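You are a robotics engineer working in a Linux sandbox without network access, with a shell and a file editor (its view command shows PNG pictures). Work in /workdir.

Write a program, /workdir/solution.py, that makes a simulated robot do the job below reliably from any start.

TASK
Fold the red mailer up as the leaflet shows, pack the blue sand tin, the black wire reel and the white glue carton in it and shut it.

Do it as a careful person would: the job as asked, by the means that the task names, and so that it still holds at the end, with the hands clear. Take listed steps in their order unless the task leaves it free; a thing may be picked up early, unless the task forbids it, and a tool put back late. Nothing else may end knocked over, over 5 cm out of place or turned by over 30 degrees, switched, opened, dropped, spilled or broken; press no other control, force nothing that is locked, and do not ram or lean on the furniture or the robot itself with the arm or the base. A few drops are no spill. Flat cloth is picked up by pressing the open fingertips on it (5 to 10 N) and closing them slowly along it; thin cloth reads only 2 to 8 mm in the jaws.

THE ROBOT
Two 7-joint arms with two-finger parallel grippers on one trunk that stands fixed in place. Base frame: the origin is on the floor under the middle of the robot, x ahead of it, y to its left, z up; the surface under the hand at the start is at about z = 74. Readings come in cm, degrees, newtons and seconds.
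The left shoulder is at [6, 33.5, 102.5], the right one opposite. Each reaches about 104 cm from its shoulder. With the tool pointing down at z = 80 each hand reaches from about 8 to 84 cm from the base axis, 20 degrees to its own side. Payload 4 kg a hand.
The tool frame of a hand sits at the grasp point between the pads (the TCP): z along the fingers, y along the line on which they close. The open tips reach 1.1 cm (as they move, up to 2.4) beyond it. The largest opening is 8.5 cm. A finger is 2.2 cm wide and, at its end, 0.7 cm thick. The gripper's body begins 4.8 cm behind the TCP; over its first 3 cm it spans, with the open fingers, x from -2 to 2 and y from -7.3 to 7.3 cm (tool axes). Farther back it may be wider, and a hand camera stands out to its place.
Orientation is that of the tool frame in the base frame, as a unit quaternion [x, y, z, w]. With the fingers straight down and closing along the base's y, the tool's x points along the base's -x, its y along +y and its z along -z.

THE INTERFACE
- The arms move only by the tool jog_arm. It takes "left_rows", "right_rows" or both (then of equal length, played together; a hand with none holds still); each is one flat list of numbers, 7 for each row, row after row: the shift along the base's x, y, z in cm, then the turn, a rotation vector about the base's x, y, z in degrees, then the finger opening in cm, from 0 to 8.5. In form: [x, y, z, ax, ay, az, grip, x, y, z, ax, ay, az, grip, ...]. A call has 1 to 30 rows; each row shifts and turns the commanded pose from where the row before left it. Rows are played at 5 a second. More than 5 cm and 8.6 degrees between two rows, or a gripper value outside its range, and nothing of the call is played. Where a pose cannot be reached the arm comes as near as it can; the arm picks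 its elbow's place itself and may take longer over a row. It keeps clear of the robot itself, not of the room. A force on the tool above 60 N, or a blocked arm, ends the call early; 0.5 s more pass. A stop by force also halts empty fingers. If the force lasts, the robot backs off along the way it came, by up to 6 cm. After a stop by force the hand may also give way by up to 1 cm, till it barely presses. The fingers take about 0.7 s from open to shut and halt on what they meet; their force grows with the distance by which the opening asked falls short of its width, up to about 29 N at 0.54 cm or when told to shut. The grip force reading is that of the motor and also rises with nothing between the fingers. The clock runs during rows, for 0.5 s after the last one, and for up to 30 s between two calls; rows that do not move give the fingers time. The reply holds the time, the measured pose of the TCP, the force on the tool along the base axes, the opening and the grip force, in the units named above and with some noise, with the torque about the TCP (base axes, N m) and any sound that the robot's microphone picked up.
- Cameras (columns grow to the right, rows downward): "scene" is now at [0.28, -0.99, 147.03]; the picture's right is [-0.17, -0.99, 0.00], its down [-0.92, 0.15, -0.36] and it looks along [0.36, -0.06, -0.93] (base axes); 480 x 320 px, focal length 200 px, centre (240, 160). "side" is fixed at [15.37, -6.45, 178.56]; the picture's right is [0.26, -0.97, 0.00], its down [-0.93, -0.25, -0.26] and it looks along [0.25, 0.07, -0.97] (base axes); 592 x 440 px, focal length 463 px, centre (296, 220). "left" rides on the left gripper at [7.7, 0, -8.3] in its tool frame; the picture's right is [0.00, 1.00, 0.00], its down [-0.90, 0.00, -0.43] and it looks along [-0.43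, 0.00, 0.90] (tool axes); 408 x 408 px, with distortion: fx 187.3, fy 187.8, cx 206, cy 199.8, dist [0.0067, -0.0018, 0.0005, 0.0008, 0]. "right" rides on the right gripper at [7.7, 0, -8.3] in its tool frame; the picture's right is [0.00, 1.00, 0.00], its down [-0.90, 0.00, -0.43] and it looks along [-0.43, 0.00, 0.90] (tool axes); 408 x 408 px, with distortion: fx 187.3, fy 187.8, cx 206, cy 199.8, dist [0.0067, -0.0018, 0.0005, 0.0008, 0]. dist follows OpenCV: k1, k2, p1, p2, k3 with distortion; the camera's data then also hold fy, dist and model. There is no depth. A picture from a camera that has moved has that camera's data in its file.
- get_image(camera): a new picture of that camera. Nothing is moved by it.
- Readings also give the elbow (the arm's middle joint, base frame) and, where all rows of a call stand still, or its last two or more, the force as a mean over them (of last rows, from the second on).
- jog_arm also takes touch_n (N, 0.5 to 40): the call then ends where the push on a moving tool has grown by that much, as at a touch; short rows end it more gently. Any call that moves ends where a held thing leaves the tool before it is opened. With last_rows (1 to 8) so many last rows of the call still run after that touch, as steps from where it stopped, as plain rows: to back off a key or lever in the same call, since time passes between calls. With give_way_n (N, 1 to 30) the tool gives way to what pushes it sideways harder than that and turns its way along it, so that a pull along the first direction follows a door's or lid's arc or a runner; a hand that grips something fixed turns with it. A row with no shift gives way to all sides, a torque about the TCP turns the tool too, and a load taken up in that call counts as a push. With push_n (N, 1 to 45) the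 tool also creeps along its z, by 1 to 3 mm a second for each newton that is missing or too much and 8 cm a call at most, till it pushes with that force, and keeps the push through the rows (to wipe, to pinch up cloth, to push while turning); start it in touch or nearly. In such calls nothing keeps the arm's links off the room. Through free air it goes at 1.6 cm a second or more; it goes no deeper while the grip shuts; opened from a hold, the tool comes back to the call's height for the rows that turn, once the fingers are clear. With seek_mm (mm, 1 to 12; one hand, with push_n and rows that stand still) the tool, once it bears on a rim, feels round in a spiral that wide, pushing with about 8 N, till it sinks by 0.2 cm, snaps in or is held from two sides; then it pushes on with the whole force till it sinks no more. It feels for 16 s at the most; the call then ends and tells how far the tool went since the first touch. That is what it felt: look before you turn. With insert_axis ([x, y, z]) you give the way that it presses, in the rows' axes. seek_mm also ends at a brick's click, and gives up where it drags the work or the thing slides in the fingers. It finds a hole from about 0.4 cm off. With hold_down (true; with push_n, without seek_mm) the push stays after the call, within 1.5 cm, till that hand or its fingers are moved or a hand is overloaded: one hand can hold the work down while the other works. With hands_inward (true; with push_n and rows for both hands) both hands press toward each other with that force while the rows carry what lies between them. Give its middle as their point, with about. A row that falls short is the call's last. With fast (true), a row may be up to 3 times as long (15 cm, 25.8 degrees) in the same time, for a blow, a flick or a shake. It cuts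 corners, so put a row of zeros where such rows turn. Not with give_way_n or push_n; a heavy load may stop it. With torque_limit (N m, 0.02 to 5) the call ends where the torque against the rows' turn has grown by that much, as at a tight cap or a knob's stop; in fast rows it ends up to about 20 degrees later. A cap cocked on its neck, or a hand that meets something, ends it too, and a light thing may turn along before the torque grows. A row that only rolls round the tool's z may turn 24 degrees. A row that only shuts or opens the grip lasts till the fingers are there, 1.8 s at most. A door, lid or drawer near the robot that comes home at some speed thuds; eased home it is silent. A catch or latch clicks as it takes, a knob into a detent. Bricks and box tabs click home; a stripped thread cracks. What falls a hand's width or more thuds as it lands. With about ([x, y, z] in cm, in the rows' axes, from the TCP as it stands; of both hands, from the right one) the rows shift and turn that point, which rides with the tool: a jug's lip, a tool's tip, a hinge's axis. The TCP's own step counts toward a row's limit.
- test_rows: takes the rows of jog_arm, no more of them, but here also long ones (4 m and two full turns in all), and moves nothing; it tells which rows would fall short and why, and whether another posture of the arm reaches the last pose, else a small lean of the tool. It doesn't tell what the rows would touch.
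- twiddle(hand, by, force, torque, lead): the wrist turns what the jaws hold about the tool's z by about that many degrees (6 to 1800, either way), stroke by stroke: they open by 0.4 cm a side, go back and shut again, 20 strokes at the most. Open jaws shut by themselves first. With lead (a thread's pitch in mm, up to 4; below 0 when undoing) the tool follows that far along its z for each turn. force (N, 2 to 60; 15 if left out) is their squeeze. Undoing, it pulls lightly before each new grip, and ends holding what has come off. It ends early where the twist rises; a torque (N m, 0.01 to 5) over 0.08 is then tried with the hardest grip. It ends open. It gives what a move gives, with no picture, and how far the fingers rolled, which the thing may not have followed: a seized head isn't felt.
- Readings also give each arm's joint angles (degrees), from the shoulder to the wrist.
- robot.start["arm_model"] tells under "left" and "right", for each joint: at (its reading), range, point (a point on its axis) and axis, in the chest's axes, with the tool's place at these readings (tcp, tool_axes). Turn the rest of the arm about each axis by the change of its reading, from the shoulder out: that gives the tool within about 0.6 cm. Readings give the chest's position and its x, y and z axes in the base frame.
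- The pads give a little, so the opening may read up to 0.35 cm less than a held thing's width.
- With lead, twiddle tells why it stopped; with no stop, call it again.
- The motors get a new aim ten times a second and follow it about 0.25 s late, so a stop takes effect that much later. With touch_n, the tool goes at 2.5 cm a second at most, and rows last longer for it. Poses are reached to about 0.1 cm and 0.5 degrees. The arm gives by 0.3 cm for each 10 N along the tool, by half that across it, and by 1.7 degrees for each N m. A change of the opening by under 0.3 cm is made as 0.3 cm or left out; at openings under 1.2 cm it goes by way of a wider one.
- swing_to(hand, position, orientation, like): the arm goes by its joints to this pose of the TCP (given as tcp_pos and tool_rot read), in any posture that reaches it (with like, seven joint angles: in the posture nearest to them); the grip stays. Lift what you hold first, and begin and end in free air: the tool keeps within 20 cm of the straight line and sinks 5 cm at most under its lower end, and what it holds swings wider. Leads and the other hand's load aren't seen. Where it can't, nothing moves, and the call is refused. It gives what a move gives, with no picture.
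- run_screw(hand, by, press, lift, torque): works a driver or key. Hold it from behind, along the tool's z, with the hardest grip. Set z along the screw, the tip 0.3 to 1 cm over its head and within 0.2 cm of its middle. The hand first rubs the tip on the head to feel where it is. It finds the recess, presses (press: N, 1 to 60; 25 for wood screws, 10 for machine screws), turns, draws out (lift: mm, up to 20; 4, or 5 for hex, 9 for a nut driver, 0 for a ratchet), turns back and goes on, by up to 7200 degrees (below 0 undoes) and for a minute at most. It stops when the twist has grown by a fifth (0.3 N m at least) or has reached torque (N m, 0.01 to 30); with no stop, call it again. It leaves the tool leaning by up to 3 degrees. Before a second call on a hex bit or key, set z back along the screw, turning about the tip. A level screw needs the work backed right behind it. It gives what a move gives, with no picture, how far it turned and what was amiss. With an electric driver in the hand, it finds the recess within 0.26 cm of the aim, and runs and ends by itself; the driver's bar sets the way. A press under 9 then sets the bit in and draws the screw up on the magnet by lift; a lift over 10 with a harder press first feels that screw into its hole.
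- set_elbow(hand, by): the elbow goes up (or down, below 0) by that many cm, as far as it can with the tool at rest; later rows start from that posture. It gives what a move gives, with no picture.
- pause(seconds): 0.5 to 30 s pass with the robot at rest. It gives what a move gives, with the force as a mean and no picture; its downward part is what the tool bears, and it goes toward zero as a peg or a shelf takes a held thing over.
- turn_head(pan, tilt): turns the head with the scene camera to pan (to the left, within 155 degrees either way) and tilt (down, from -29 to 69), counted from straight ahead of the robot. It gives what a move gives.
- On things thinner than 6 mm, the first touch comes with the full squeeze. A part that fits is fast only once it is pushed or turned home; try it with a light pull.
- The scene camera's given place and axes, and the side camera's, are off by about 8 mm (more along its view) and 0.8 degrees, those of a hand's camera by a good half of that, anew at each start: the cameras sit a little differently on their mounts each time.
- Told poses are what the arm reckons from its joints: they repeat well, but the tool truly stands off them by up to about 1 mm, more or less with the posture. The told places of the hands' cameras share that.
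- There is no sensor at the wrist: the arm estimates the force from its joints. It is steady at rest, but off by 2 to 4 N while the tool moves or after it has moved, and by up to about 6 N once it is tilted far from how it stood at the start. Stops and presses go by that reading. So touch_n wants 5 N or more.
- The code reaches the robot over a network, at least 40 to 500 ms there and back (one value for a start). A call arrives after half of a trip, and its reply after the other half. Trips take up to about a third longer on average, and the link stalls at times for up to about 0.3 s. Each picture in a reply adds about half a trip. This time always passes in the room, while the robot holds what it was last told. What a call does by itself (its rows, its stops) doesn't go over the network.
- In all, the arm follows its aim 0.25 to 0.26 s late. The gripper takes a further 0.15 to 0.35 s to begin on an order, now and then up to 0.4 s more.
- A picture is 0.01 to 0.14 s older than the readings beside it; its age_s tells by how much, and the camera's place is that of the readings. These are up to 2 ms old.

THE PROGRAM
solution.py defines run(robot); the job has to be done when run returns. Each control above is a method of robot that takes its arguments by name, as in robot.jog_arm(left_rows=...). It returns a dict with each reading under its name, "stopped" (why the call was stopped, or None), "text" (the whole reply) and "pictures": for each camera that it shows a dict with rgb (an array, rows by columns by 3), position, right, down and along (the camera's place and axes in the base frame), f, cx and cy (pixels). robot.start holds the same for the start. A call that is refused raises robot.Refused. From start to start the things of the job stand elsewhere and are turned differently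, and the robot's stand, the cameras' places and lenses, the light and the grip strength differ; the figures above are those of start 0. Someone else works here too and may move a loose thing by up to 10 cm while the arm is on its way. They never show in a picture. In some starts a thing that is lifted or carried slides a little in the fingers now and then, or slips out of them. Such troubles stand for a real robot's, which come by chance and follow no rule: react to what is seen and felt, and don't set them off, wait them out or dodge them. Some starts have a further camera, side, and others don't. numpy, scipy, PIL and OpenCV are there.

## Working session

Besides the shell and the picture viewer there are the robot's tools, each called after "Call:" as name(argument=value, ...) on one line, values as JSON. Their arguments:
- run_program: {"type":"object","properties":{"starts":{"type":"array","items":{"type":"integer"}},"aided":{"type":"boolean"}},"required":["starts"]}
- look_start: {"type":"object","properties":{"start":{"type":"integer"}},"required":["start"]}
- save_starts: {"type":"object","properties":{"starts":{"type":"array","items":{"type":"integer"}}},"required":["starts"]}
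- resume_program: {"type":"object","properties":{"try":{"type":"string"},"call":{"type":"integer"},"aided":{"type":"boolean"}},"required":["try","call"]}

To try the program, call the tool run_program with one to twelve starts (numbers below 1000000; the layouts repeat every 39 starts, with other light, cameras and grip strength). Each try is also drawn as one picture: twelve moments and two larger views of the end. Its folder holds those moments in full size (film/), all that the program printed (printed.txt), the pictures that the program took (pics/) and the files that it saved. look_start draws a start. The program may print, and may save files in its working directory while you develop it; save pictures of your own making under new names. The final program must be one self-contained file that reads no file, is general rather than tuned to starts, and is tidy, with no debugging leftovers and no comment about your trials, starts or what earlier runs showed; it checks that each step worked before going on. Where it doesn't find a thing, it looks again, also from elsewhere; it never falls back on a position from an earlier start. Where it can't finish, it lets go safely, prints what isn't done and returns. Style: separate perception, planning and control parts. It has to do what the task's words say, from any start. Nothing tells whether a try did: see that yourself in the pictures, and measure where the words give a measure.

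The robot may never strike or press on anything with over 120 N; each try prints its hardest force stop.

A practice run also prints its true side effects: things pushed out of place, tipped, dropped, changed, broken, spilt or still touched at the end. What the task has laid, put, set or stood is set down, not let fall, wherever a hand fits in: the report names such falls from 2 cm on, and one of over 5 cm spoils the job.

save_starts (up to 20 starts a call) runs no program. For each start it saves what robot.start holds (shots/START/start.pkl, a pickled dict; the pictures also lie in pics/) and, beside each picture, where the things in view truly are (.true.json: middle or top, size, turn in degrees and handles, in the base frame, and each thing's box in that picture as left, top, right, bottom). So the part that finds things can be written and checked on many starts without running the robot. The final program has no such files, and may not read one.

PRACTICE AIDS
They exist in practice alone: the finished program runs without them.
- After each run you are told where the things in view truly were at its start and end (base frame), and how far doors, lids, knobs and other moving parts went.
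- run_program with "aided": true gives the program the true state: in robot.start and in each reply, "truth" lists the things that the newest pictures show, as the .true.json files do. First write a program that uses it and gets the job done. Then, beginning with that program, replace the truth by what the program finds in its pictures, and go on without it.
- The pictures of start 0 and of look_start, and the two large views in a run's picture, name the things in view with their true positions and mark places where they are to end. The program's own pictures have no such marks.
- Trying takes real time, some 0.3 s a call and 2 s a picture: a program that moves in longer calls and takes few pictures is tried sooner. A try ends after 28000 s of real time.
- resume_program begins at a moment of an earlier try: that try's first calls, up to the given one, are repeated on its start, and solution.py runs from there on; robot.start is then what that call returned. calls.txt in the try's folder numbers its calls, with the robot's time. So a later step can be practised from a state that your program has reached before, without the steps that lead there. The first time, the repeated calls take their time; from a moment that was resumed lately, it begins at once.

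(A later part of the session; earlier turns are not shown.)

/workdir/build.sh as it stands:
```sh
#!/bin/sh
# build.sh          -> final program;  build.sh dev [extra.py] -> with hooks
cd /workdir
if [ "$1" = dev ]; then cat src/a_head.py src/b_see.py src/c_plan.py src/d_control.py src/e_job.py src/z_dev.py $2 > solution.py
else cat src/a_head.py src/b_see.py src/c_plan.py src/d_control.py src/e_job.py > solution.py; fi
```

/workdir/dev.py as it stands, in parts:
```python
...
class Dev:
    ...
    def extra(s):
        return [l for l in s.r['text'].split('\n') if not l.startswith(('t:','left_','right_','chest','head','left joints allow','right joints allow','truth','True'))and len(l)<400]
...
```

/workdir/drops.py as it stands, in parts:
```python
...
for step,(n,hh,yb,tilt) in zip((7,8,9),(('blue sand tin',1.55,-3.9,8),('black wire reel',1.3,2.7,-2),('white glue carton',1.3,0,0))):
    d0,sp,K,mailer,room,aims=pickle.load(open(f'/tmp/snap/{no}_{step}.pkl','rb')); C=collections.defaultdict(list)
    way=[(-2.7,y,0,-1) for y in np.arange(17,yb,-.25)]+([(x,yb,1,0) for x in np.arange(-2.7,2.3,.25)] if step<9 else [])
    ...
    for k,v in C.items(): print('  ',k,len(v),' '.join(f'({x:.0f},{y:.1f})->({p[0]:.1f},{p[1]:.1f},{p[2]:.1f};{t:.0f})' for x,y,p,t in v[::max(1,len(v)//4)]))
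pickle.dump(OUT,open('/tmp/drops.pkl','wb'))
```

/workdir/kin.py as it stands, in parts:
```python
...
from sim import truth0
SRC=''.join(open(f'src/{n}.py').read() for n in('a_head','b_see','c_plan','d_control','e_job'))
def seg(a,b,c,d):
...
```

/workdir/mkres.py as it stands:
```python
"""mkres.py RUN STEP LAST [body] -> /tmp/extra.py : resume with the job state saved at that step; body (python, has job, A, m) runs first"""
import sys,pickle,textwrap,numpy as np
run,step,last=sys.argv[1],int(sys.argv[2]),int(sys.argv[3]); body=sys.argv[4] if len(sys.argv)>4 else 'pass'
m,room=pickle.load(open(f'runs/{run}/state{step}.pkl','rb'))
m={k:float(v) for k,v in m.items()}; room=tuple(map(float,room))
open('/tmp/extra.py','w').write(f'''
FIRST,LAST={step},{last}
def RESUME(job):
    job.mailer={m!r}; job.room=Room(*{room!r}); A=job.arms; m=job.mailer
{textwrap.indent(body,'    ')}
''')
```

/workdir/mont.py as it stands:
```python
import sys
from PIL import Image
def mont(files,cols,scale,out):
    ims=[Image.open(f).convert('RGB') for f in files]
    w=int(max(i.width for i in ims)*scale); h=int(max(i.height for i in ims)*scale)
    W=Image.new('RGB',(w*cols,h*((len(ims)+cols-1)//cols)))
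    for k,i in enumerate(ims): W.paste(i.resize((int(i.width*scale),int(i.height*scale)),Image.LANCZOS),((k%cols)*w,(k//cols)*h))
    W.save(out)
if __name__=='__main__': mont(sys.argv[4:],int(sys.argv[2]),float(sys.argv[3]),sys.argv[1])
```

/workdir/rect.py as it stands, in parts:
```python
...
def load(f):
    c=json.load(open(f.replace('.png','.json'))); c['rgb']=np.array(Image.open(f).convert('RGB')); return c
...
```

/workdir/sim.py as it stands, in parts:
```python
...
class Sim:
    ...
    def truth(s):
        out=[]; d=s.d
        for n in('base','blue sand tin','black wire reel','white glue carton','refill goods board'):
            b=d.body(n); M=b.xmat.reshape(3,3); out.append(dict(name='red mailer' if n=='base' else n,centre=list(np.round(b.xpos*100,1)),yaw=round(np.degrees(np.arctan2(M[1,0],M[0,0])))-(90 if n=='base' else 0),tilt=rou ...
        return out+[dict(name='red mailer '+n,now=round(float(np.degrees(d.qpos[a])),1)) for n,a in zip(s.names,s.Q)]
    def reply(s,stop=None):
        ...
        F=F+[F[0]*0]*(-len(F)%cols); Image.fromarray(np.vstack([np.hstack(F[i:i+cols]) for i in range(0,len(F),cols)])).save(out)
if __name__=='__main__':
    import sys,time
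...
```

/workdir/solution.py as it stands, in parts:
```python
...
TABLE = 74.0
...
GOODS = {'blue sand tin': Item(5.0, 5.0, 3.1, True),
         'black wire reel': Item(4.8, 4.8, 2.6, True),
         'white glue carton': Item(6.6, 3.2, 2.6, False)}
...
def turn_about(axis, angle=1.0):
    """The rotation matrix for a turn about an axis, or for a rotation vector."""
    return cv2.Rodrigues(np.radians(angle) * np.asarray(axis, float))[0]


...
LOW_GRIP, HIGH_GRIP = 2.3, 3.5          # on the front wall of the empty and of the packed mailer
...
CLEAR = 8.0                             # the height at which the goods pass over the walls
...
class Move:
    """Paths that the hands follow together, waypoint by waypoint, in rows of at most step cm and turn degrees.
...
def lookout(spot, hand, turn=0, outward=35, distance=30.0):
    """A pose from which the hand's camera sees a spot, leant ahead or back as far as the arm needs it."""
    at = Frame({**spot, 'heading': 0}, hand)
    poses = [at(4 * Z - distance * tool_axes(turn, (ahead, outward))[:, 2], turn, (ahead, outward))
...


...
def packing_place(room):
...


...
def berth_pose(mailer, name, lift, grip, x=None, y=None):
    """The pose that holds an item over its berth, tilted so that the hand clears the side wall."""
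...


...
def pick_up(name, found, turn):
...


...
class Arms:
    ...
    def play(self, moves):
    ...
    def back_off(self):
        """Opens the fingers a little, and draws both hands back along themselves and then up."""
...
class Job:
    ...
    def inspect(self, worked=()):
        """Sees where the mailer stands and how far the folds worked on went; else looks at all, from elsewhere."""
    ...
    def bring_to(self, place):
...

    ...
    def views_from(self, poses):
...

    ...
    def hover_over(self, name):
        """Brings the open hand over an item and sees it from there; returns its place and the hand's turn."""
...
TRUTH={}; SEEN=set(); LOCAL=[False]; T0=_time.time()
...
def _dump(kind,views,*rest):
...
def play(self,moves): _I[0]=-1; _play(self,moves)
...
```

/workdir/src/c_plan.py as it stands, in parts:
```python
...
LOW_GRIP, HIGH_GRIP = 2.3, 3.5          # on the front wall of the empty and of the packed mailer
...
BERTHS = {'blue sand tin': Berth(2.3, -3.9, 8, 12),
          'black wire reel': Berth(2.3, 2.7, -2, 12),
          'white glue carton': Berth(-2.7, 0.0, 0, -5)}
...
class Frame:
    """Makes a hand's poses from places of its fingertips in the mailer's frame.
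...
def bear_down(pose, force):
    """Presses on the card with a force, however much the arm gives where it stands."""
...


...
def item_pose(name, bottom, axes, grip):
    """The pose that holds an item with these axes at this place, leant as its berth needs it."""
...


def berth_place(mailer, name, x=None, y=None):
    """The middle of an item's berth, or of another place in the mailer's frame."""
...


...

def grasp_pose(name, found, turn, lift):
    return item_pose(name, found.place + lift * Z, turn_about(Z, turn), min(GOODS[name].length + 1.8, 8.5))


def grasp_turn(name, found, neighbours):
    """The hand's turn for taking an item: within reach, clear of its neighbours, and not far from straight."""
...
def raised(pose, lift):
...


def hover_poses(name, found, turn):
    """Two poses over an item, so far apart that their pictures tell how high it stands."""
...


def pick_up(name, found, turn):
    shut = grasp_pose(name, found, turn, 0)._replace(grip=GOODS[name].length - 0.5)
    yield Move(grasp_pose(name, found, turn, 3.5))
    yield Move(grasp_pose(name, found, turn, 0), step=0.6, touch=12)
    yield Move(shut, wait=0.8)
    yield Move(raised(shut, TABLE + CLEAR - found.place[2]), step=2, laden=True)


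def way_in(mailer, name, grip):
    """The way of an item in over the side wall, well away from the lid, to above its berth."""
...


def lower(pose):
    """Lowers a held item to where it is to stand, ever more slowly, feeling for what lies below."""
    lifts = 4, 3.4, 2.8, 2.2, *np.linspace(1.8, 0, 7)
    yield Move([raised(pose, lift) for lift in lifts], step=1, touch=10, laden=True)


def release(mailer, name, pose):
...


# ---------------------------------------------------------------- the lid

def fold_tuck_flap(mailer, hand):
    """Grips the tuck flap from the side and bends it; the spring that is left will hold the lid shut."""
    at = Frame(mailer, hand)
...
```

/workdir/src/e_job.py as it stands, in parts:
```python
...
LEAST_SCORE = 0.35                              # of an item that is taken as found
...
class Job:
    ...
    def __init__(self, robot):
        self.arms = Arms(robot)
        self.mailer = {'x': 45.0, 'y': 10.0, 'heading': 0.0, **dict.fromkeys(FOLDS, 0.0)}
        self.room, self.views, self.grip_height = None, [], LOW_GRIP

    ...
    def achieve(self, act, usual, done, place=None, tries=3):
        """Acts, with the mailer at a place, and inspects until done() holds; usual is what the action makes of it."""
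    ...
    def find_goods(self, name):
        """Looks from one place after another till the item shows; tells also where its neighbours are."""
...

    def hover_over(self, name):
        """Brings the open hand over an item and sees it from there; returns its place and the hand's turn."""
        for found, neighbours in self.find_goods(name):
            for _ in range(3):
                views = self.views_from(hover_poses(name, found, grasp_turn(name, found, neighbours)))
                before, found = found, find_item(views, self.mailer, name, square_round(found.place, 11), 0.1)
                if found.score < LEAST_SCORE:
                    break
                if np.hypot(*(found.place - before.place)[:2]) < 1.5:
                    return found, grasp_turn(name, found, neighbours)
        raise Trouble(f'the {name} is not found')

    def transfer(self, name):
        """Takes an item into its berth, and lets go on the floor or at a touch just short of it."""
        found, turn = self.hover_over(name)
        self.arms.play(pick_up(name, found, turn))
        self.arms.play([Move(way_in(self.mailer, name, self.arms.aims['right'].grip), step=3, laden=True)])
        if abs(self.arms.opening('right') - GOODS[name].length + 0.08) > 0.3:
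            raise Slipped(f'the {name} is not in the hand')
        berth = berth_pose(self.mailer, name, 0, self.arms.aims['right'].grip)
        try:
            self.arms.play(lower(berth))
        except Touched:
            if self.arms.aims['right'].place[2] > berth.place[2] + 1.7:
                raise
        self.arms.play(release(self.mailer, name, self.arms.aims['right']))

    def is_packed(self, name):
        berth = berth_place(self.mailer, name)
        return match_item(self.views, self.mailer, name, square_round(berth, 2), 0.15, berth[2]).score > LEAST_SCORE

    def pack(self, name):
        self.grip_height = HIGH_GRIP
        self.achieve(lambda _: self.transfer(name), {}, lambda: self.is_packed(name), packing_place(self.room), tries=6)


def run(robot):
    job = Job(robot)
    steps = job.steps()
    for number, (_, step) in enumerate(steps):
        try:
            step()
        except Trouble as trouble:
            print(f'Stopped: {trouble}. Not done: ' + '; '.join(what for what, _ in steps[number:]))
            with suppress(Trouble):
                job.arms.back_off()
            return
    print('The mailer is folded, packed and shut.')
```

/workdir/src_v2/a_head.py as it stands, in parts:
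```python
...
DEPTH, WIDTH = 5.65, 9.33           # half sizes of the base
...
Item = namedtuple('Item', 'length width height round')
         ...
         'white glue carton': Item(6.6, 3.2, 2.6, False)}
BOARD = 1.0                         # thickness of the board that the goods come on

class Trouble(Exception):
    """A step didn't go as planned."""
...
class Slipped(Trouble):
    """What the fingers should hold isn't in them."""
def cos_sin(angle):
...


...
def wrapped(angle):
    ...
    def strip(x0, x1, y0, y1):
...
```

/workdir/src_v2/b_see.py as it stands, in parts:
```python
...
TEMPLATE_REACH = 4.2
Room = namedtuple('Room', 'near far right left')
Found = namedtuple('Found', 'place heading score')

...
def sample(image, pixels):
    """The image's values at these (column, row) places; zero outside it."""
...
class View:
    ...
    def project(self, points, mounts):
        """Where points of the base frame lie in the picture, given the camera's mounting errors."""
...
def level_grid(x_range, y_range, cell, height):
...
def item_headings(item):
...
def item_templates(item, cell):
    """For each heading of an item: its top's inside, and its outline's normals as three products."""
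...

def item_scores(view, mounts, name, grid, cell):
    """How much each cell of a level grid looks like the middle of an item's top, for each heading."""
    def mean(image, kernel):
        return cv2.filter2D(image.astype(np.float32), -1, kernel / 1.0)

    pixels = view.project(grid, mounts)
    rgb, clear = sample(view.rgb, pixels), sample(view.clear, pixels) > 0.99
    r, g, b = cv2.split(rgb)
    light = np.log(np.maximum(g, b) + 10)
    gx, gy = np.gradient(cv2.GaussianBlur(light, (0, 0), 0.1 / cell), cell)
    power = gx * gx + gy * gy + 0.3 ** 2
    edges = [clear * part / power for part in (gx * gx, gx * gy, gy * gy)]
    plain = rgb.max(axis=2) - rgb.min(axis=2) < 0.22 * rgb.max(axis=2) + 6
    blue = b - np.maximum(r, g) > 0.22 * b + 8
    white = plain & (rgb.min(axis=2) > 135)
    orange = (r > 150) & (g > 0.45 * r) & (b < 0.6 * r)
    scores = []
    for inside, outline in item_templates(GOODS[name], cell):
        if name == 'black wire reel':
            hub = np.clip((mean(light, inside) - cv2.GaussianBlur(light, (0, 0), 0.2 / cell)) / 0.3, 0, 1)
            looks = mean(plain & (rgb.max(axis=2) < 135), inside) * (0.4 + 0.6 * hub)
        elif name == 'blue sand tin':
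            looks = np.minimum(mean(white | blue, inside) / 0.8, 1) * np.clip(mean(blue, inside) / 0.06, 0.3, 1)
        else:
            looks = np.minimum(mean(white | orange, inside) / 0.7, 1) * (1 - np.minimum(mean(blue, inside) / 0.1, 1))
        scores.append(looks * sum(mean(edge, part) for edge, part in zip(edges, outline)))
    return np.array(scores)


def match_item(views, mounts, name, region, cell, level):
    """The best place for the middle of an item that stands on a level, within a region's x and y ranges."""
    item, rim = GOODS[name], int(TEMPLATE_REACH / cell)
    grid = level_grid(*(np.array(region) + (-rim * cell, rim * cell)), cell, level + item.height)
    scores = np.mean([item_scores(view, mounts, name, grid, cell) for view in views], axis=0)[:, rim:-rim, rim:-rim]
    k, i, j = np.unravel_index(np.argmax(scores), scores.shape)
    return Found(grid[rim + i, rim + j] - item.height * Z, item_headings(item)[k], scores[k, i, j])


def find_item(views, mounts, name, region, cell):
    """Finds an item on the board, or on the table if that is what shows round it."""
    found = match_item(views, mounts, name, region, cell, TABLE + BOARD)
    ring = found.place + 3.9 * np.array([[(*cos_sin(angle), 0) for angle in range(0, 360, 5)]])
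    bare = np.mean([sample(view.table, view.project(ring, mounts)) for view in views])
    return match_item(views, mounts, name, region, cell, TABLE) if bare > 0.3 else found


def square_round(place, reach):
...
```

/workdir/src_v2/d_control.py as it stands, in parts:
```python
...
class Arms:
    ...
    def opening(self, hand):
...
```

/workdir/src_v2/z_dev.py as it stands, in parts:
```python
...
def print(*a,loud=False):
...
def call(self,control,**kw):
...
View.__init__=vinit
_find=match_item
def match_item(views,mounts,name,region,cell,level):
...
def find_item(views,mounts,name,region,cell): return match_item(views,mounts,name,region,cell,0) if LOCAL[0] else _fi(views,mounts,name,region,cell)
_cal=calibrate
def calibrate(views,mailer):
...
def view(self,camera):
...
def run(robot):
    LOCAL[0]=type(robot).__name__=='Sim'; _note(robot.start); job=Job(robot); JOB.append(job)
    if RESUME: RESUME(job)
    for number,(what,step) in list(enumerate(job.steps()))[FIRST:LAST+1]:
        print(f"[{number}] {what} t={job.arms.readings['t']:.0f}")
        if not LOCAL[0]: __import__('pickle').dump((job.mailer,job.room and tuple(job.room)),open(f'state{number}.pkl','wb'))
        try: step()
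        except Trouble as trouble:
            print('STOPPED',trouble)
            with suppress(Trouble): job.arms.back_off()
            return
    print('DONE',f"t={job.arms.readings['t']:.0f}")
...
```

```bash
cd /workdir; grep "^\[7\]" runs/041_start177/log.txt; awk '$2>424 && $2<440' runs/041_start177/calls.txt | tr '\n' ';'; python - <<'E'
import pickle
raws,rest,T,SEEN=pickle.load(open('/workdir/runs/041_start177/038_item.pkl','rb'))
print(T['white glue carton'],T['blue sand tin'])
E
```

```text
[7] pack the blue sand tin t=435
188 424.2 s jog_arm;189 426.8 s jog_arm;190 428.7 s jog_arm;191 429.9 s jog_arm;192 431.6 s jog_arm;193 434.9 s jog_arm;194 434.9 s get_image;195 435.1 s get_image;196 437.7 s jog_arm;197 437.7 s get_image;198 438.9 s jog_arm;199 439.0 s get_image;{'name': 'white glue carton', 'centre': [51.9, 6.9, 77.6], 'size': [6.6, 3.2, 2.6], 'yaw': 2.0, 'tilt': 90, 'foot_top_z': [74.3, 80.9]} {'name': 'blue sand tin', 'centre': [47.0, 15.8, 75.8], 'size': [5.0, 5.0, 3.1], 'yaw': 81.0, 'tilt': 0, 'foot_top_z': [74.3, 77.4]}
```

```bash
cd /workdir; cat > dropx.py <<'E'
"""dropx.py RUN 'ys' : extra.py that lets each good fall at these y (box frame), then looks"""
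import sys,subprocess
run,ys=sys.argv[1:3]
body=f'''
job.grip_height=HIGH_GRIP; job.inspect(); job.bring_to(packing_place(job.room))
for name,y in zip(GOODS,{ys}):
    found,turn=job.hover_over(name); A.play(pick_up(name,found,turn)); g=A.aims['right'].grip; x=-2.7
    if isinstance(y,tuple): x,y=y
    p=berth_pose(job.mailer,name,CLEAR,g,x,y)
    A.play([Move([berth_pose(job.mailer,name,CLEAR,g,-2.7,21),p],step=3),Move(p._replace(grip=8.5),wait=1.5)])
    A.back_off(); job.inspect(); _dump('drop',job.views,job.mailer)
    t=TRUTH[name]; print('DROP',name,np.round((np.array(t['centre'])-[job.mailer['x'],job.mailer['y'],TABLE])@turn_about(Z,job.mailer['heading']),1),t['yaw'],t['tilt'],loud=True)
for dx,dy in((8,-5),(3,0),(3,-12)):
    spot={{'x':job.mailer['x']+dx,'y':job.mailer['y']+dy}}
    _dump('over',job.views_from(lookout(spot,'right',outward=lean,distance=27) for lean in(-20,0,20)),job.mailer)
'''
subprocess.run(['python','mkres.py',run,'7','6',body]); subprocess.run(['./build.sh','dev','/tmp/extra.py'])
E
python dropx.py 041_start177 '(7.6,10.6,(2.5,10.6))'; tail -15 solution.py | cut -c1-150
```

```text
def RESUME(job):
    job.mailer={'x': 49.44819647061188, 'y': 11.739336347895325, 'heading': 180.29961058172256, 'base': 0.016112877957172724, 'front wall': 88.2463478

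    job.grip_height=HIGH_GRIP; job.inspect(); job.bring_to(packing_place(job.room))
    for name,y in zip(GOODS,(7.6,10.6,(2.5,10.6))):
        found,turn=job.hover_over(name); A.play(pick_up(name,found,turn)); g=A.aims['right'].grip; x=-2.7
        if isinstance(y,tuple): x,y=y
        p=berth_pose(job.mailer,name,CLEAR,g,x,y)
        A.play([Move([berth_pose(job.mailer,name,CLEAR,g,-2.7,21),p],step=3),Move(p._replace(grip=8.5),wait=1.5)])
        A.back_off(); job.inspect(); _dump('drop',job.views,job.mailer)
        t=TRUTH[name]; print('DROP',name,np.round((np.array(t['centre'])-[job.mailer['x'],job.mailer['y'],TABLE])@turn_about(Z,job.mailer['heading']),
    for dx,dy in((8,-5),(3,0),(3,-12)):
        spot={'x':job.mailer['x']+dx,'y':job.mailer['y']+dy}
        _dump('over',job.views_from(lookout(spot,'right',outward=lean,distance=27) for lean in(-20,0,20)),job.mailer)
```

Call:
resume_program(try="041_start177", call=195, aided=true)

```text
start 177: the program ran to its end; ended at 542 s after 79 calls; force stops 0; side effects: kit sand was dropped, not set down; kit glue was dropped, not set down; blue sand tin was let fall 7 cm into its place; white glue carton was let fall 5 cm into its place; picture: runs/042_start177/film.png
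truly, at the start (base frame, cm): red mailer middle [44.9, 11.8, 74.1], turned -71.0 degrees; blue sand tin middle [51.0, -18.8, 76.5], turned 98.0 degrees; red mailer inside top [45.3, 11.9, 74.3], turned -71.0 degrees; black wire reel middle [43.5, -19.9, 76.3], turned 98.0 degrees; white glue carton middle [36.5, -20.9, 76.3], turned 98.0 degrees; red mailer left back ear middle [49.1, 25.4, 74.1], turned to 0.0 degrees (shut 90.0, open 0.0); red mailer back wall middle [53.0, 14.6, 74.1], turned to -0.0 degrees (shut 90.0, open 0.0); red mailer left outer wall middle [40.9, 23.3, 74.1], turned to -0.0 degrees (shut 90.0, open 0.0); red mailer left lid wing middle [57.6, 27.1, 74.1], turned to 0.0 degrees (shut 90.0, open 0.0); red mailer lid middle [60.9, 17.3, 74.1], turned to -0.0 degrees (shut 90.0, open 0.0); red mailer left wall top middle [39.8, 26.4, 74.1], turned to 0.0 degrees (shut 90.0, open 0.0); red mailer left inner wall middle [38.8, 29.4, 74.1], turned to 0.0 degrees (shut 90.0, open 0.0); red mailer left front ear middle [33.2, 19.8, 74.1], turned to -0.0 degrees (shut 90.0, open 0.0); refill goods board middle [43.9, -19.8, 74.5], turned 98.0 degrees; red mailer front wall middle [36.9, 9.0, 74.1], turned to 0.0 degrees (shut 90.0, open 0.0); red mailer right back ear middle [56.6, 3.7, 74.1], turned to 0.0 degrees (shut 90.0, open 0.0)
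truly, at the end (base frame, cm): red mailer middle [49.5, 11.6, 74.1], turned 90.0 degrees; blue sand tin middle [52.1, 5.5, 76.8], turned 0.0 degrees; red mailer inside top [49.1, 11.6, 74.3], turned 90.0 degrees; black wire reel middle [47.1, -15.7, 76.3], turned 92.0 degrees; white glue carton middle [47.0, -0.1, 77.3], turned -90.0 degrees; red mailer right lid wing middle [43.6, 21.9, 85.5], turned to 1.0 degrees (shut 90.0, open 0.0); red mailer tuck flap middle [43.6, 11.6, 93.5], turned to 0.4 degrees (shut 90.0, open 0.0); red mailer left lid wing middle [43.9, 1.3, 85.5], turned to 4.1 degrees (shut 90.0, open 0.0); red mailer right wall top middle [49.4, 20.7, 80.0], turned to 89.8 degrees (shut 90.0, open 0.0); red mailer lid middle [43.7, 11.6, 85.4], turned to -0.5 degrees (shut 90.0, open 0.0); red mailer left wall top middle [49.5, 2.6, 80.0], turned to 88.8 degrees (shut 90.0, open 0.0); red mailer right outer wall middle [49.4, 21.0, 77.1], turned to 89.5 degrees (shut 90.0, open 0.0); red mailer right inner wall middle [49.4, 20.3, 77.1], turned to 89.5 degrees (shut 90.0, open 0.0); red mailer right front ear middle [52.5, 20.7, 76.9], turned to 89.5 degrees (shut 90.0, open 0.0); red mailer right back ear middle [46.2, 20.6, 76.9], turned to 89.5 degrees (shut 90.0, open 0.0); red mailer left outer wall middle [49.5, 2.3, 77.1], turned to 89.5 degrees (shut 90.0, open 0.0)
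truly, parts that move: red mailer left back ear turns from 90 (shut) to 0 (open) degrees: 0 at the start, -71.9 to 154 on the way, 89.5 at the end; red mailer back wall turns from 90 (shut) to 0 (open) degrees: -0 at the start, -0 to 160.3 on the way, 89.6 at the end; red mailer left outer wall turns from 90 (shut) to 0 (open) degrees: -0 at the start, -0.9 to 90.5 on the way, 89.5 at the end; red mailer left lid wing turns from 90 (shut) to 0 (open) degrees: 0 at the start, 0 to 16.8 on the way, 4.1 at the end; red mailer lid turns from 90 (shut) to 0 (open) degrees: -0 at the start, -11.8 to 5.8 on the way, -0.5 at the end; red mailer left wall top turns from 90 (shut) to 0 (open) degrees: 0 at the start, 0 to 99.1 on the way, 88.8 at the end; red mailer left inner wall turns from 90 (shut) to 0 (open) degrees: 0 at the start, 0 to 109.5 on the way, 90.5 at the end; red mailer left front ear turns from 90 (shut) to 0 (open) degrees: -0 at the start, -78.9 to 145.6 on the way, 89.5 at the end
DROP blue sand tin [-2.6  6.3  2.8] 0.0 90
DROP black wire reel [ 2.6 27.5  2.3] 92.0 0
DROP white glue carton [ 2.6 11.8  3.3] -90.0 90
DONE t=542
```

```bash
cd /workdir; ls runs/042_start177/*.pkl | tail -5; python mont.py /tmp/m.png 3 1.1 $(ls runs/042_start177/pics/*right.png | tail -9 | head -6) 2>&1 | tail -1; python mkres.py 041_start177 9 6 'A.back_off()'; ./build.sh dev /tmp/extra.py
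```

```text
runs/042_start177/019_track.pkl
runs/042_start177/020_drop.pkl
runs/042_start177/021_over.pkl
runs/042_start177/022_over.pkl
runs/042_start177/023_over.pkl
```

View /tmp/m.png

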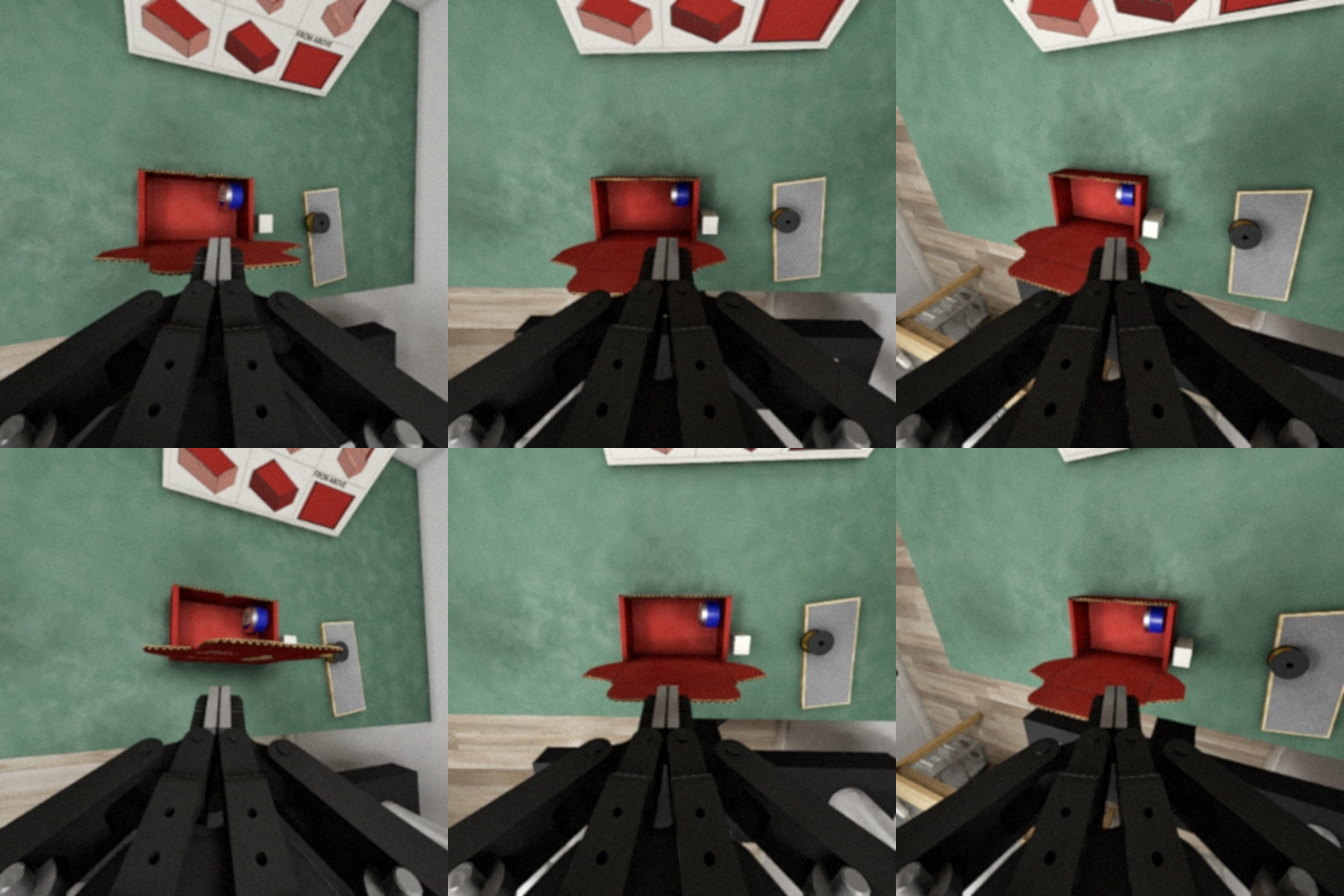

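Call:
resume_program(try="041_start177", call=246, aided=true)

```text
start 177: the program ran to its end; ended at 524 s after 1 calls; force stops 0; side effects: kit glue was dropped, not set down; white glue carton was let fall 8 cm into its place; picture: runs/043_start177/film.png
truly, at the start (base frame, cm): red mailer middle [44.9, 11.8, 74.1], turned -71.0 degrees; blue sand tin middle [51.0, -18.8, 76.5], turned 98.0 degrees; red mailer inside top [45.3, 11.9, 74.3], turned -71.0 degrees; black wire reel middle [43.5, -19.9, 76.3], turned 98.0 degrees; white glue carton middle [36.5, -20.9, 76.3], turned 98.0 degrees; red mailer left back ear middle [49.1, 25.4, 74.1], turned to 0.0 degrees (shut 90.0, open 0.0); red mailer back wall middle [53.0, 14.6, 74.1], turned to -0.0 degrees (shut 90.0, open 0.0); red mailer left outer wall middle [40.9, 23.3, 74.1], turned to -0.0 degrees (shut 90.0, open 0.0); red mailer left lid wing middle [57.6, 27.1, 74.1], turned to 0.0 degrees (shut 90.0, open 0.0); red mailer lid middle [60.9, 17.3, 74.1], turned to -0.0 degrees (shut 90.0, open 0.0); red mailer left wall top middle [39.8, 26.4, 74.1], turned to 0.0 degrees (shut 90.0, open 0.0); red mailer left inner wall middle [38.8, 29.4, 74.1], turned to 0.0 degrees (shut 90.0, open 0.0); red mailer left front ear middle [33.2, 19.8, 74.1], turned to -0.0 degrees (shut 90.0, open 0.0); refill goods board middle [43.9, -19.8, 74.5], turned 98.0 degrees; red mailer front wall middle [36.9, 9.0, 74.1], turned to 0.0 degrees (shut 90.0, open 0.0); red mailer right back ear middle [56.6, 3.7, 74.1], turned to 0.0 degrees (shut 90.0, open 0.0)
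truly, at the end (base frame, cm): red mailer middle [49.5, 11.7, 74.1], turned 90.0 degrees; blue sand tin middle [47.0, 15.8, 75.8], turned 82.0 degrees; red mailer inside top [49.1, 11.7, 74.3], turned 90.0 degrees; black wire reel middle [47.0, 9.2, 75.6], turned 79.0 degrees; white glue carton middle [52.0, 11.9, 75.6], turned 88.0 degrees; red mailer tuck flap middle [43.6, 11.6, 93.5], turned to 0.4 degrees (shut 90.0, open 0.0); red mailer lid middle [43.7, 11.6, 85.4], turned to -0.5 degrees (shut 90.0, open 0.0); red mailer right lid wing middle [43.7, 22.0, 85.5], turned to 1.0 degrees (shut 90.0, open 0.0); red mailer left lid wing middle [43.9, 1.3, 85.5], turned to 4.1 degrees (shut 90.0, open 0.0); red mailer right wall top middle [49.4, 20.7, 80.0], turned to 89.8 degrees (shut 90.0, open 0.0); red mailer left wall top middle [49.5, 2.6, 80.0], turned to 88.7 degrees (shut 90.0, open 0.0); red mailer front wall middle [55.1, 11.7, 77.0], turned to 90.3 degrees (shut 90.0, open 0.0); red mailer back wall middle [43.8, 11.6, 77.1], turned to 89.6 degrees (shut 90.0, open 0.0); red mailer right inner wall middle [49.4, 20.3, 77.1], turned to 89.5 degrees (shut 90.0, open 0.0); red mailer left inner wall middle [49.5, 3.0, 77.1], turned to 90.6 degrees (shut 90.0, open 0.0); red mailer right outer wall middle [49.4, 21.0, 77.1], turned to 89.5 degrees (shut 90.0, open 0.0)
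truly, parts that move: red mailer left back ear turns from 90 (shut) to 0 (open) degrees: 0 at the start, 0 to 0 on the way, 0 at the end; red mailer back wall turns from 90 (shut) to 0 (open) degrees: -0 at the start, -0 to 89.6 on the way, 89.6 at the end; red mailer left outer wall turns from 90 (shut) to 0 (open) degrees: -0 at the start, -0 to 89.5 on the way, 89.5 at the end; red mailer left lid wing turns from 90 (shut) to 0 (open) degrees: 0 at the start, 0 to 4.1 on the way, 4.1 at the end; red mailer lid turns from 90 (shut) to 0 (open) degrees: -0 at the start, -0.5 to -0 on the way, -0.5 at the end; red mailer left wall top turns from 90 (shut) to 0 (open) degrees: 0 at the start, 0 to 88.7 on the way, 88.7 at the end; red mailer left inner wall turns from 90 (shut) to 0 (open) degrees: 0 at the start, 0 to 90.6 on the way, 90.6 at the end; red mailer left front ear turns from 90 (shut) to 0 (open) degrees: -0 at the start, -0 to -0 on the way, -0 at the end
DONE t=524
```

```bash
cd /workdir
cp -r src src_v2b
python - <<'E'
def sub(f,a,b):
    p=f'/workdir/src/{f}.py'; s=open(p).read(); assert s.count(a)==1,(f,a,s.count(a)); open(p,'w').write(s.replace(a,b))
sub('a_head',"""BOARD = 1.0   ""","""ON_EDGE = {'blue sand tin': Item(5.0, 3.1, 5.0, False),
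           'black wire reel': Item(4.8, 2.6, 4.8, False),
           'white glue carton': Item(3.2, 2.6, 6.6, False)}
BOARD = 1.0   """)
sub('b_see',"Found = namedtuple('Found', 'place heading score')","Found = namedtuple('Found', 'place heading score shape')")
sub('b_see',"def item_scores(view, mounts, name, grid, cell):","def item_scores(view, mounts, name, shape, grid, cell):")
sub('b_see',"in item_templates(GOODS[name], cell):","in item_templates(shape, cell):")
sub('b_see','''def match_item(views, mounts, name, region, cell, level):
    """The best place for the middle of an item that stands on a level, within a region's x and y ranges."""
    item, rim = GOODS[name], int(TEMPLATE_REACH / cell)
    grid = level_grid(*(np.array(region) + (-rim * cell, rim * cell)), cell, level + item.height)
    scores = np.mean([item_scores(view, mounts, name, grid, cell) for view in views], axis=0)[:, rim:-rim, rim:-rim]
    k, i, j = np.unravel_index(np.argmax(scores), scores.shape)
    return Found(grid[rim + i, rim + j] - item.height * Z, item_headings(item)[k], scores[k, i, j])
''','''def match_item(views, mounts, name, shape, region, cell, level):
    """The best place for the middle of an item that stands on a level, within a region's x and y ranges."""
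    rim = int(TEMPLATE_REACH / cell)
    grid = level_grid(*(np.array(region) + (-rim * cell, rim * cell)), cell, level + shape.height)
    scores = np.mean([item_scores(view, mounts, name, shape, grid, cell) for view in views], axis=0)
    scores = scores[:, rim:-rim, rim:-rim]
    k, i, j = np.unravel_index(np.argmax(scores), scores.shape)
    return Found(grid[rim + i, rim + j] - shape.height * Z, item_headings(shape)[k], scores[k, i, j], shape)
''')
sub('b_see','''    """Finds an item on the board, or on the table if that is what shows round it."""
    found = match_item(views, mounts, name, region, cell, TABLE + BOARD)
    ring = found.place + 3.9 * np.array([[(*cos_sin(angle), 0) for angle in range(0, 360, 5)]])
    bare = np.mean([sample(view.table, view.project(ring, mounts)) for view in views])
    return match_item(views, mounts, name, region, cell, TABLE) if bare > 0.3 else found
''','''    """Finds an item, flat or on edge; it stands on the board, unless the table or the mailer shows round it."""
    def match(level):
        return max((match_item(views, mounts, name, shape, region, cell, level)
                    for shape in (GOODS[name], ON_EDGE[name])), key=lambda found: found.score)

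    found = match(TABLE + BOARD)
    ring = found.place + 3.9 * np.array([[(*cos_sin(angle), 0) for angle in range(0, 360, 5)]])
    low = np.mean([np.abs(sample(view.card, view.project(ring, mounts))) > 0.7 for view in views])
    return match(TABLE) if low > 0.3 else found
''')
sub('c_plan','''def grasp_pose(name, found, turn, lift):
    return item_pose(name, found.place + lift * Z, turn_about(Z, turn), min(GOODS[name].length + 1.8, 8.5))
''','''def grasp_pose(name, found, turn, lift=0.0):
    return item_pose(name, found.place + lift * Z, turn_about(Z, turn), min(GOODS[name].length + 1.8, 8.5))
''')
sub('c_plan','''def pick_up(name, found, turn):
    shut = grasp_pose(name, found, turn, 0)._replace(grip=GOODS[name].length - 0.5)
    yield Move(grasp_pose(name, found, turn, 3.5))
    yield Move(grasp_pose(name, found, turn, 0), step=0.6, touch=12)
    yield Move(shut, wait=0.8)
    yield Move(raised(shut, TABLE + CLEAR - found.place[2]), step=2, laden=True)

''','''def pick_up(name, pose, lift):
    shut = pose._replace(grip=GOODS[name].length - 0.5)
    yield Move(raised(pose, 3.5))
    yield Move(pose, step=0.6, touch=12)
    yield Move(shut, wait=0.8)
    yield Move(raised(shut, lift), step=2, laden=True)

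''')
sub('c_plan','''def lower(pose):''','''def fetch(mailer, name, found, turn):
    """Takes an item from where it lies to above its berth."""
    yield from pick_up(name, grasp_pose(name, found, turn), TABLE + CLEAR - found.place[2])
    yield Move(way_in(mailer, name, GOODS[name].length - 0.5), step=3, laden=True)


def retake(mailer, name, found):
    """Lifts an item that has slipped into its berth, so that it can be set down properly."""
    pose = berth_pose(mailer, name, 0, GOODS[name].length + 1.0, *seen_from(mailer, found)[:2])
    yield Move(way_in(mailer, name, pose.grip), step=3)
    yield from pick_up(name, pose, 4)


def lower(pose):''')
sub('c_plan','''

# ---------------------------------------------------------------- the lid
''','''

def seen_from(mailer, found):
    """An item's x and y in the mailer's frame, and by how much it is turned from lying along y."""
    x, y, _ = (found.place - (mailer['x'], mailer['y'], 0)) @ turn_about(Z, mailer['heading'])
    return x, y, 0 if found.shape.round else (found.heading - mailer['heading']) % 180 - 90


def lies_in_berth(mailer, name, found):
    x, y, turn = seen_from(mailer, found)
    return np.hypot(x - BERTHS[name].x, y - BERTHS[name].y) < 0.7 and abs(turn) < 12


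def lies_free(mailer, name, found):
    """Whether an item lies flat, and so far from the mailer that the fingers get round it."""
    x, y, _ = seen_from(mailer, found)
    return found.shape == GOODS[name] and (abs(x) > 12 or abs(y) > 17.5)


def draw_item(mailer, name, found):
    """Presses on a fallen item and draws it to its berth, or out ahead of the mailer; on edge, it tips over."""
    at = Frame(mailer, 'right', 1)
    x, y, turn = seen_from(mailer, found)
    start, top = np.array([x, y]), found.place[2] - TABLE + found.shape.height
    way = (BERTHS[name][:2] if abs(x) < DEPTH and abs(y) < WIDTH else (-13, y)) - start
    grip = 1.5
    if found.shape == ON_EDGE[name]:
        sides = [np.array(cos_sin(turn + angle)) for angle in range(0, 360, 180 if GOODS[name].round else 90)]
        side = max(sides, key=way.dot)
        start, way, turn, grip = start + 0.6 * side, 4.5 * side, 0, 0.0

    def on_top(place, z, twist):
        return at((*place, z), 180 + np.clip(twist, -35, 35), (-12, 0), grip, lead=-Z)

    yield Move([on_top((-2.7, y), 26, 0), on_top(start, 12, turn), on_top(start, top + 0.9, turn)], step=3)
    yield bear_down(on_top(start, top - 0.9, turn), 9)
    yield Move(on_top(start + way, top - 0.9, 0), step=0.5, turn=3)
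    yield Move([on_top(start + way, 12, 0), on_top((-4, y), 20, 0)], step=2)


# ---------------------------------------------------------------- the lid
''')
s=open('/workdir/src/e_job.py').read()
a=s.index('    def hover_over(self, name):'); b=s.index('def run(robot):')
s=s[:a]+'''    def hover_over(self, name):
        """Sees an item from the open hand over it; returns it with the hand's turn, or without if it isn't free."""
        for found, neighbours in self.find_goods(name):
            for _ in range(3):
                if not lies_free(self.mailer, name, found):
                    return found, None
                views = self.views_from(hover_poses(name, found, grasp_turn(name, found, neighbours)))
                before, found = found, find_item(views, self.mailer, name, square_round(found.place, 11), 0.1)
                if found.score < LEAST_SCORE:
                    break
                if np.hypot(*(found.place - before.place)[:2]) < 1.5:
                    return found, grasp_turn(name, found, neighbours)
        raise Trouble(f'the {name} is not found')

    def in_berth(self, name):
        """The item as last seen, if it lies in its berth."""
        berth = berth_place(self.mailer, name)
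        found = match_item(self.views, self.mailer, name, GOODS[name], square_round(berth, 2), 0.15, berth[2])
        return found if found.score > LEAST_SCORE and lies_in_berth(self.mailer, name, found) else None

    def set_down(self, name):
        """Lowers the held item into its berth, and lets go on the floor or at a touch just short of it."""
        if abs(self.arms.opening('right') - GOODS[name].length + 0.08) > 0.3:
            raise Slipped(f'the {name} is not in the hand')
        berth = berth_pose(self.mailer, name, 0, self.arms.aims['right'].grip)
        try:
            self.arms.play(lower(berth))
        except Touched:
            if self.arms.aims['right'].place[2] > berth.place[2] + 1.7:
                raise
        self.arms.play(release(self.mailer, name, self.arms.aims['right']))
        self.stowed.add(name)

    def stow(self, name):
        """Takes an item into its berth; if it has fallen where the fingers can't take it, it is only drawn free."""
        if found := self.in_berth(name):
            self.arms.play(retake(self.mailer, name, found))
        else:
            found, turn = self.hover_over(name)
            if turn is None:
                return self.arms.play(draw_item(self.mailer, name, found))
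            self.arms.play(fetch(self.mailer, name, found, turn))
        self.set_down(name)

    def pack(self, name):
        """Packs an item, and sees to it that those packed before it still lie in their berths."""
        def astray():
            return [item for item in GOODS if item in self.stowed | {name}
                    and not (item in self.stowed and self.in_berth(item))]

        self.grip_height = HIGH_GRIP
        self.achieve(lambda _: self.stow(astray()[0]), {}, lambda: not astray(), packing_place(self.room), tries=10)


'''+s[b:]
s=s.replace("self.room, self.views, self.grip_height = None, [], LOW_GRIP","self.room, self.views, self.stowed, self.grip_height = None, [], set(), LOW_GRIP")
open('/workdir/src/e_job.py','w').write(s)
# dev hooks
s=open('/workdir/src/z_dev.py').read()
a=s.index('_find=match_item'); b=s.index('_cal=calibrate')
s=s[:a]+'''_find=match_item; TRUE_ITEMS=[False]
def _true_item(name,region,shape=None):
    t=TRUTH[name]; xr,yr=region; lo,hi=t['foot_top_z']; sh=ON_EDGE[name] if hi-lo>4.4 else GOODS[name]
    return Found(np.r_[t['centre'][:2],lo],t.get('heading',t['yaw']),float(xr[0]<t['centre'][0]<xr[1] and yr[0]<t['centre'][1]<yr[1] and shape in(None,sh)),sh)
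def _say(name,f,cell):
    t=TRUTH.get(name)
    e=f"err{np.round(np.r_[f.place[:2]-t['centre'][:2],f.place[2]-t['foot_top_z'][0]],1)}"+('' if f.shape.round else f" {wrapped(2*(f.heading-t['yaw']))/2:.0f}")+(f" tilt{t['tilt']}" if t['tilt'] else '') if t and name in SEEN else ''
    if f.score>0.3 or cell==0.1: print(f"  {name.split()[-1]} c{cell} {np.round(f.place,1)} s={f.score:.2f}{' EDGE'*(f.shape!=GOODS[name])} {e}")
def match_item(views,mounts,name,shape,region,cell,level,*a):
    if LOCAL[0]: return _true_item(name,region,shape)
    f=_find(views,mounts,name,shape,region,cell,level,*a)
    if cell==0.15: _say(name,f,cell)
    return _true_item(name,region,shape) if TRUE_ITEMS[0] and cell==0.15 else f
_fi=find_item
def find_item(views,mounts,name,region,cell,*a):
    if LOCAL[0]: return _true_item(name,region)
    f=_fi(views,mounts,name,region,cell,*a); _dump('item',views,mounts,name,*region,cell); _say(name,f,cell)
    return _true_item(name,region) if TRUE_ITEMS[0] else f
'''+s[b:]
open('/workdir/src/z_dev.py','w').write(s)
s=open('/workdir/sim.py').read()
s=s.replace("""        return out+[dict(name='red mailer '+n""","""        for t,(l,w,h) in zip(out[1:4],((5,5,3.1),(4.8,4.8,2.6),(6.6,3.2,2.6))):
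            M=d.body(t['name']).xmat.reshape(3,3); z=abs(M[2]); e=(l*np.hypot(z[0],z[1])+h*z[2] if l==w else z@(l,w,h))/2; t['foot_top_z']=[t['centre'][2]-e,t['centre'][2]+e]
            v=(np.cross(M[:,2],[0,0,1]) if l==w else M[:,1] if z[0]>.7 else M[:,0]); t['heading']=np.degrees(np.arctan2(v[1],v[0]))
        return out+[dict(name='red mailer '+n""")
open('/workdir/sim.py','w').write(s)
E
cat > rec.py <<'E'
"""rec.py START idx.. [v] : recovery in the replica from the landings in /tmp/drops.pkl"""
import sys,pickle,copy,io,contextlib,numpy as np,mujoco
from scipy.spatial.transform import Rotation as Rot
from sim import Sim
no=int(sys.argv[1]); L=pickle.load(open('/tmp/drops.pkl','rb')); V='v' in sys.argv
def one(i):
    G={'__name__':'sol'}; exec(''.join(open(f'src/{n}.py').read() for n in('a_head','b_see','c_plan','d_control','e_job','z_dev')),G); G['LOCAL'][0]=True; G['VERBOSE'][0]=V
    n,x,y,p,A=L[i]; step=7+list(G['GOODS']).index(n); sim=Sim(no); G['_note'](sim.start); job=G['Job'](sim); G['JOB'].append(job)
    d,sp,K,job.mailer,room,aims=pickle.load(open(f'/tmp/snap/{no}_{step}.pkl','rb')); sim.d=d; sim.m.qpos_spring[:]=sp; sim.__dict__.update(K)
    job.room=G['Room'](*room); job.arms.aims={h:G['Pose'](*q) for h,q in aims.items()}; job.stowed=set(list(G['GOODS'])[:step-7]); job.grip_height=G['HIGH_GRIP']
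    buf=io.StringIO(); acts=[]
    def state():
        b=sim.d.body(n); B=sim.d.body('base'); M=B.xmat.reshape(3,3); q=(b.xpos-B.xpos)@M*100; R=M.T@b.xmat.reshape(3,3)
        return f"({q[0]:.1f},{q[1]:.1f},{q[2]+.14:.1f};{np.degrees(np.arccos(np.clip(R[2,2],-1,1))):.0f}"+(f"/{np.degrees(np.arctan2(R[1,0],R[0,0]))%180-90:.0f})" if 'cart' in n else ')')
    with contextlib.redirect_stdout(sys.stdout if V else buf):
        job.arms.call('pause',seconds=.5); job.inspect(); job.bring_to(G['packing_place'](job.room))
        B=d.body('base'); M=B.xmat.reshape(3,3).copy(); a=sim.m.jnt_qposadr[sim.m.body(n).jntadr[0]]
        d.qpos[a:a+3]=B.xpos+M@(p-[0,0,.12])/100; d.qpos[a+3:a+7]=Rot.from_matrix(M@A).as_quat(scalar_first=True); job.arms.call('pause',seconds=.5); job.inspect()
        st=job.stow
        def stow(name):
            acts.append(name.split()[-1][0]+state()); st(name)
        job.stow=stow; t0=sim.d.time; ok='OK'
        try: job.pack(n)
        except G['Trouble'] as e: ok='FAIL'
    T=sorted({t.strip() for l in buf.getvalue().split('\n') if 'touch:' in l for t in l.split('touch:')[1].split(',')})
    print(i,ok,*acts,state(),f'f{sim.fmax:.0f}',*[t.replace('right ','').replace('left ','') for t in T if not any(g in t for g in G['GOODS'])],buf.getvalue().count('Backing') or '',flush=True)
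if __name__=='__main__':
    I=[int(a) for a in sys.argv[2:] if a.isdigit()]
    if not I:
        for i,(n,x,y,p,A) in enumerate(L):
            if 6.2<y<13.3: print(i,n.split()[-1][0],np.round(p,0).astype(int),round(np.degrees(np.arccos(np.clip(A[2,2],-1,1)))),end=' | ')
    from multiprocessing import Pool
    with Pool(2) as P: P.map(one,I,1)
E
export OMP_NUM_THREADS=1; python rec.py 22 | tr -s ' '
```

```text
15 t [-2 13 2] 0 | 16 t [-2 12 2] 0 | 17 t [ 1 13 2] 90 | 18 t [-7 12 3] 90 | 19 t [ 1 18 3] 90 | 20 t [-13 12 3] 90 | 21 t [-1 17 2] 180 | 22 t [-2 19 2] 179 | 23 t [-2 16 2] 180 | 24 t [-2 15 2] 180 | 25 t [-4 11 2] 90 | 26 t [ 1 11 3] 90 | 27 t [-3 11 2] 90 | 28 t [-3 7 3] 90 | 29 t [-3 2 2] 180 | 30 t [-3 2 2] 180 | 31 t [-3 0 2] 180 | 32 t [-3 -1 2] 180 | 33 t [-3 -1 2] 180 | 34 t [-2 0 2] 180 | 35 t [-3 2 2] 180 | 36 t [3 5 3] 90 | 37 t [-3 6 3] 90 | 38 t [-3 -2 2] 180 | 39 t [-3 6 3] 90 | 40 t [-3 5 2] 0 | 41 t [-3 5 2] 0 | 42 t [-3 4 2] 0 | 43 t [-3 4 2] 0 | 119 r [-3 12 1] 0 | 120 r [-3 12 1] 0 | 121 r [-3 12 1] 0 | 122 r [-3 12 1] 0 | 123 r [-3 12 1] 0 | 124 r [-3 15 1] 180 | 125 r [-3 19 1] 180 | 126 r [ 1 19 1] 180 | 127 r [-3 15 1] 180 | 128 r [-1 16 1] 180 | 129 r [-3 16 1] 180 | 130 r [-3 16 1] 180 | 131 r [-3 14 1] 180 | 132 r [-3 9 7] 0 | 133 r [-3 9 7] 0 | 134 r [-3 9 7] 1 | 135 r [-1 4 2] 180 | 136 r [-3 3 2] 180 | 137 r [-3 2 2] 180 | 138 r [-3 2 2] 180 | 139 r [-3 2 2] 180 | 140 r [-3 0 2] 180 | 141 r [-1 7 3] 90 | 142 r [-3 7 3] 90 | 143 r [-3 6 3] 90 | 144 r [-3 5 2] 0 | 145 r [-3 5 2] 0 | 146 r [-3 4 2] 0 | 147 r [-2 4 2] 0 | 197 c [-8 12 2] 90 | 198 c [ 4 14 2] 90 | 199 c [-6 17 1] 180 | 200 c [-3 18 1] 180 | 201 c [ 0 17 2] 172 | 202 c [-3 18 1] 180 | 203 c [-3 13 3] 90 | 204 c [ 0 17 2] 172 | 205 c [-3 12 3] 90 | 206 c [-7 11 2] 90 |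 207 c [-3 12 3] 90 | 208 c [ 2 11 2] 90 | 209 c [-3 12 3] 90 | 210 c [-3 11 3] 90 | 211 c [-2 1 2] 180 | 212 c [-3 6 4] 90 | 213 c [-3 1 2] 180 | 214 c [-3 7 4] 90 | 215 c [-3 6 4] 90 | 216 c [-3 0 2] 180 | 217 c [-2 0 2] 90 | 218 c [-3 0 2] 180 | 219 c [-3 0 2] 180 | 220 c [-3 -1 2] 90 | 221 c [-3 3 4] 90 | 222 c [-2 3 4] 90 | 223 c [-4 3 4] 90 | 224 c [-3 3 4] 90 | 225 c [-2 5 2] 0 | 
```

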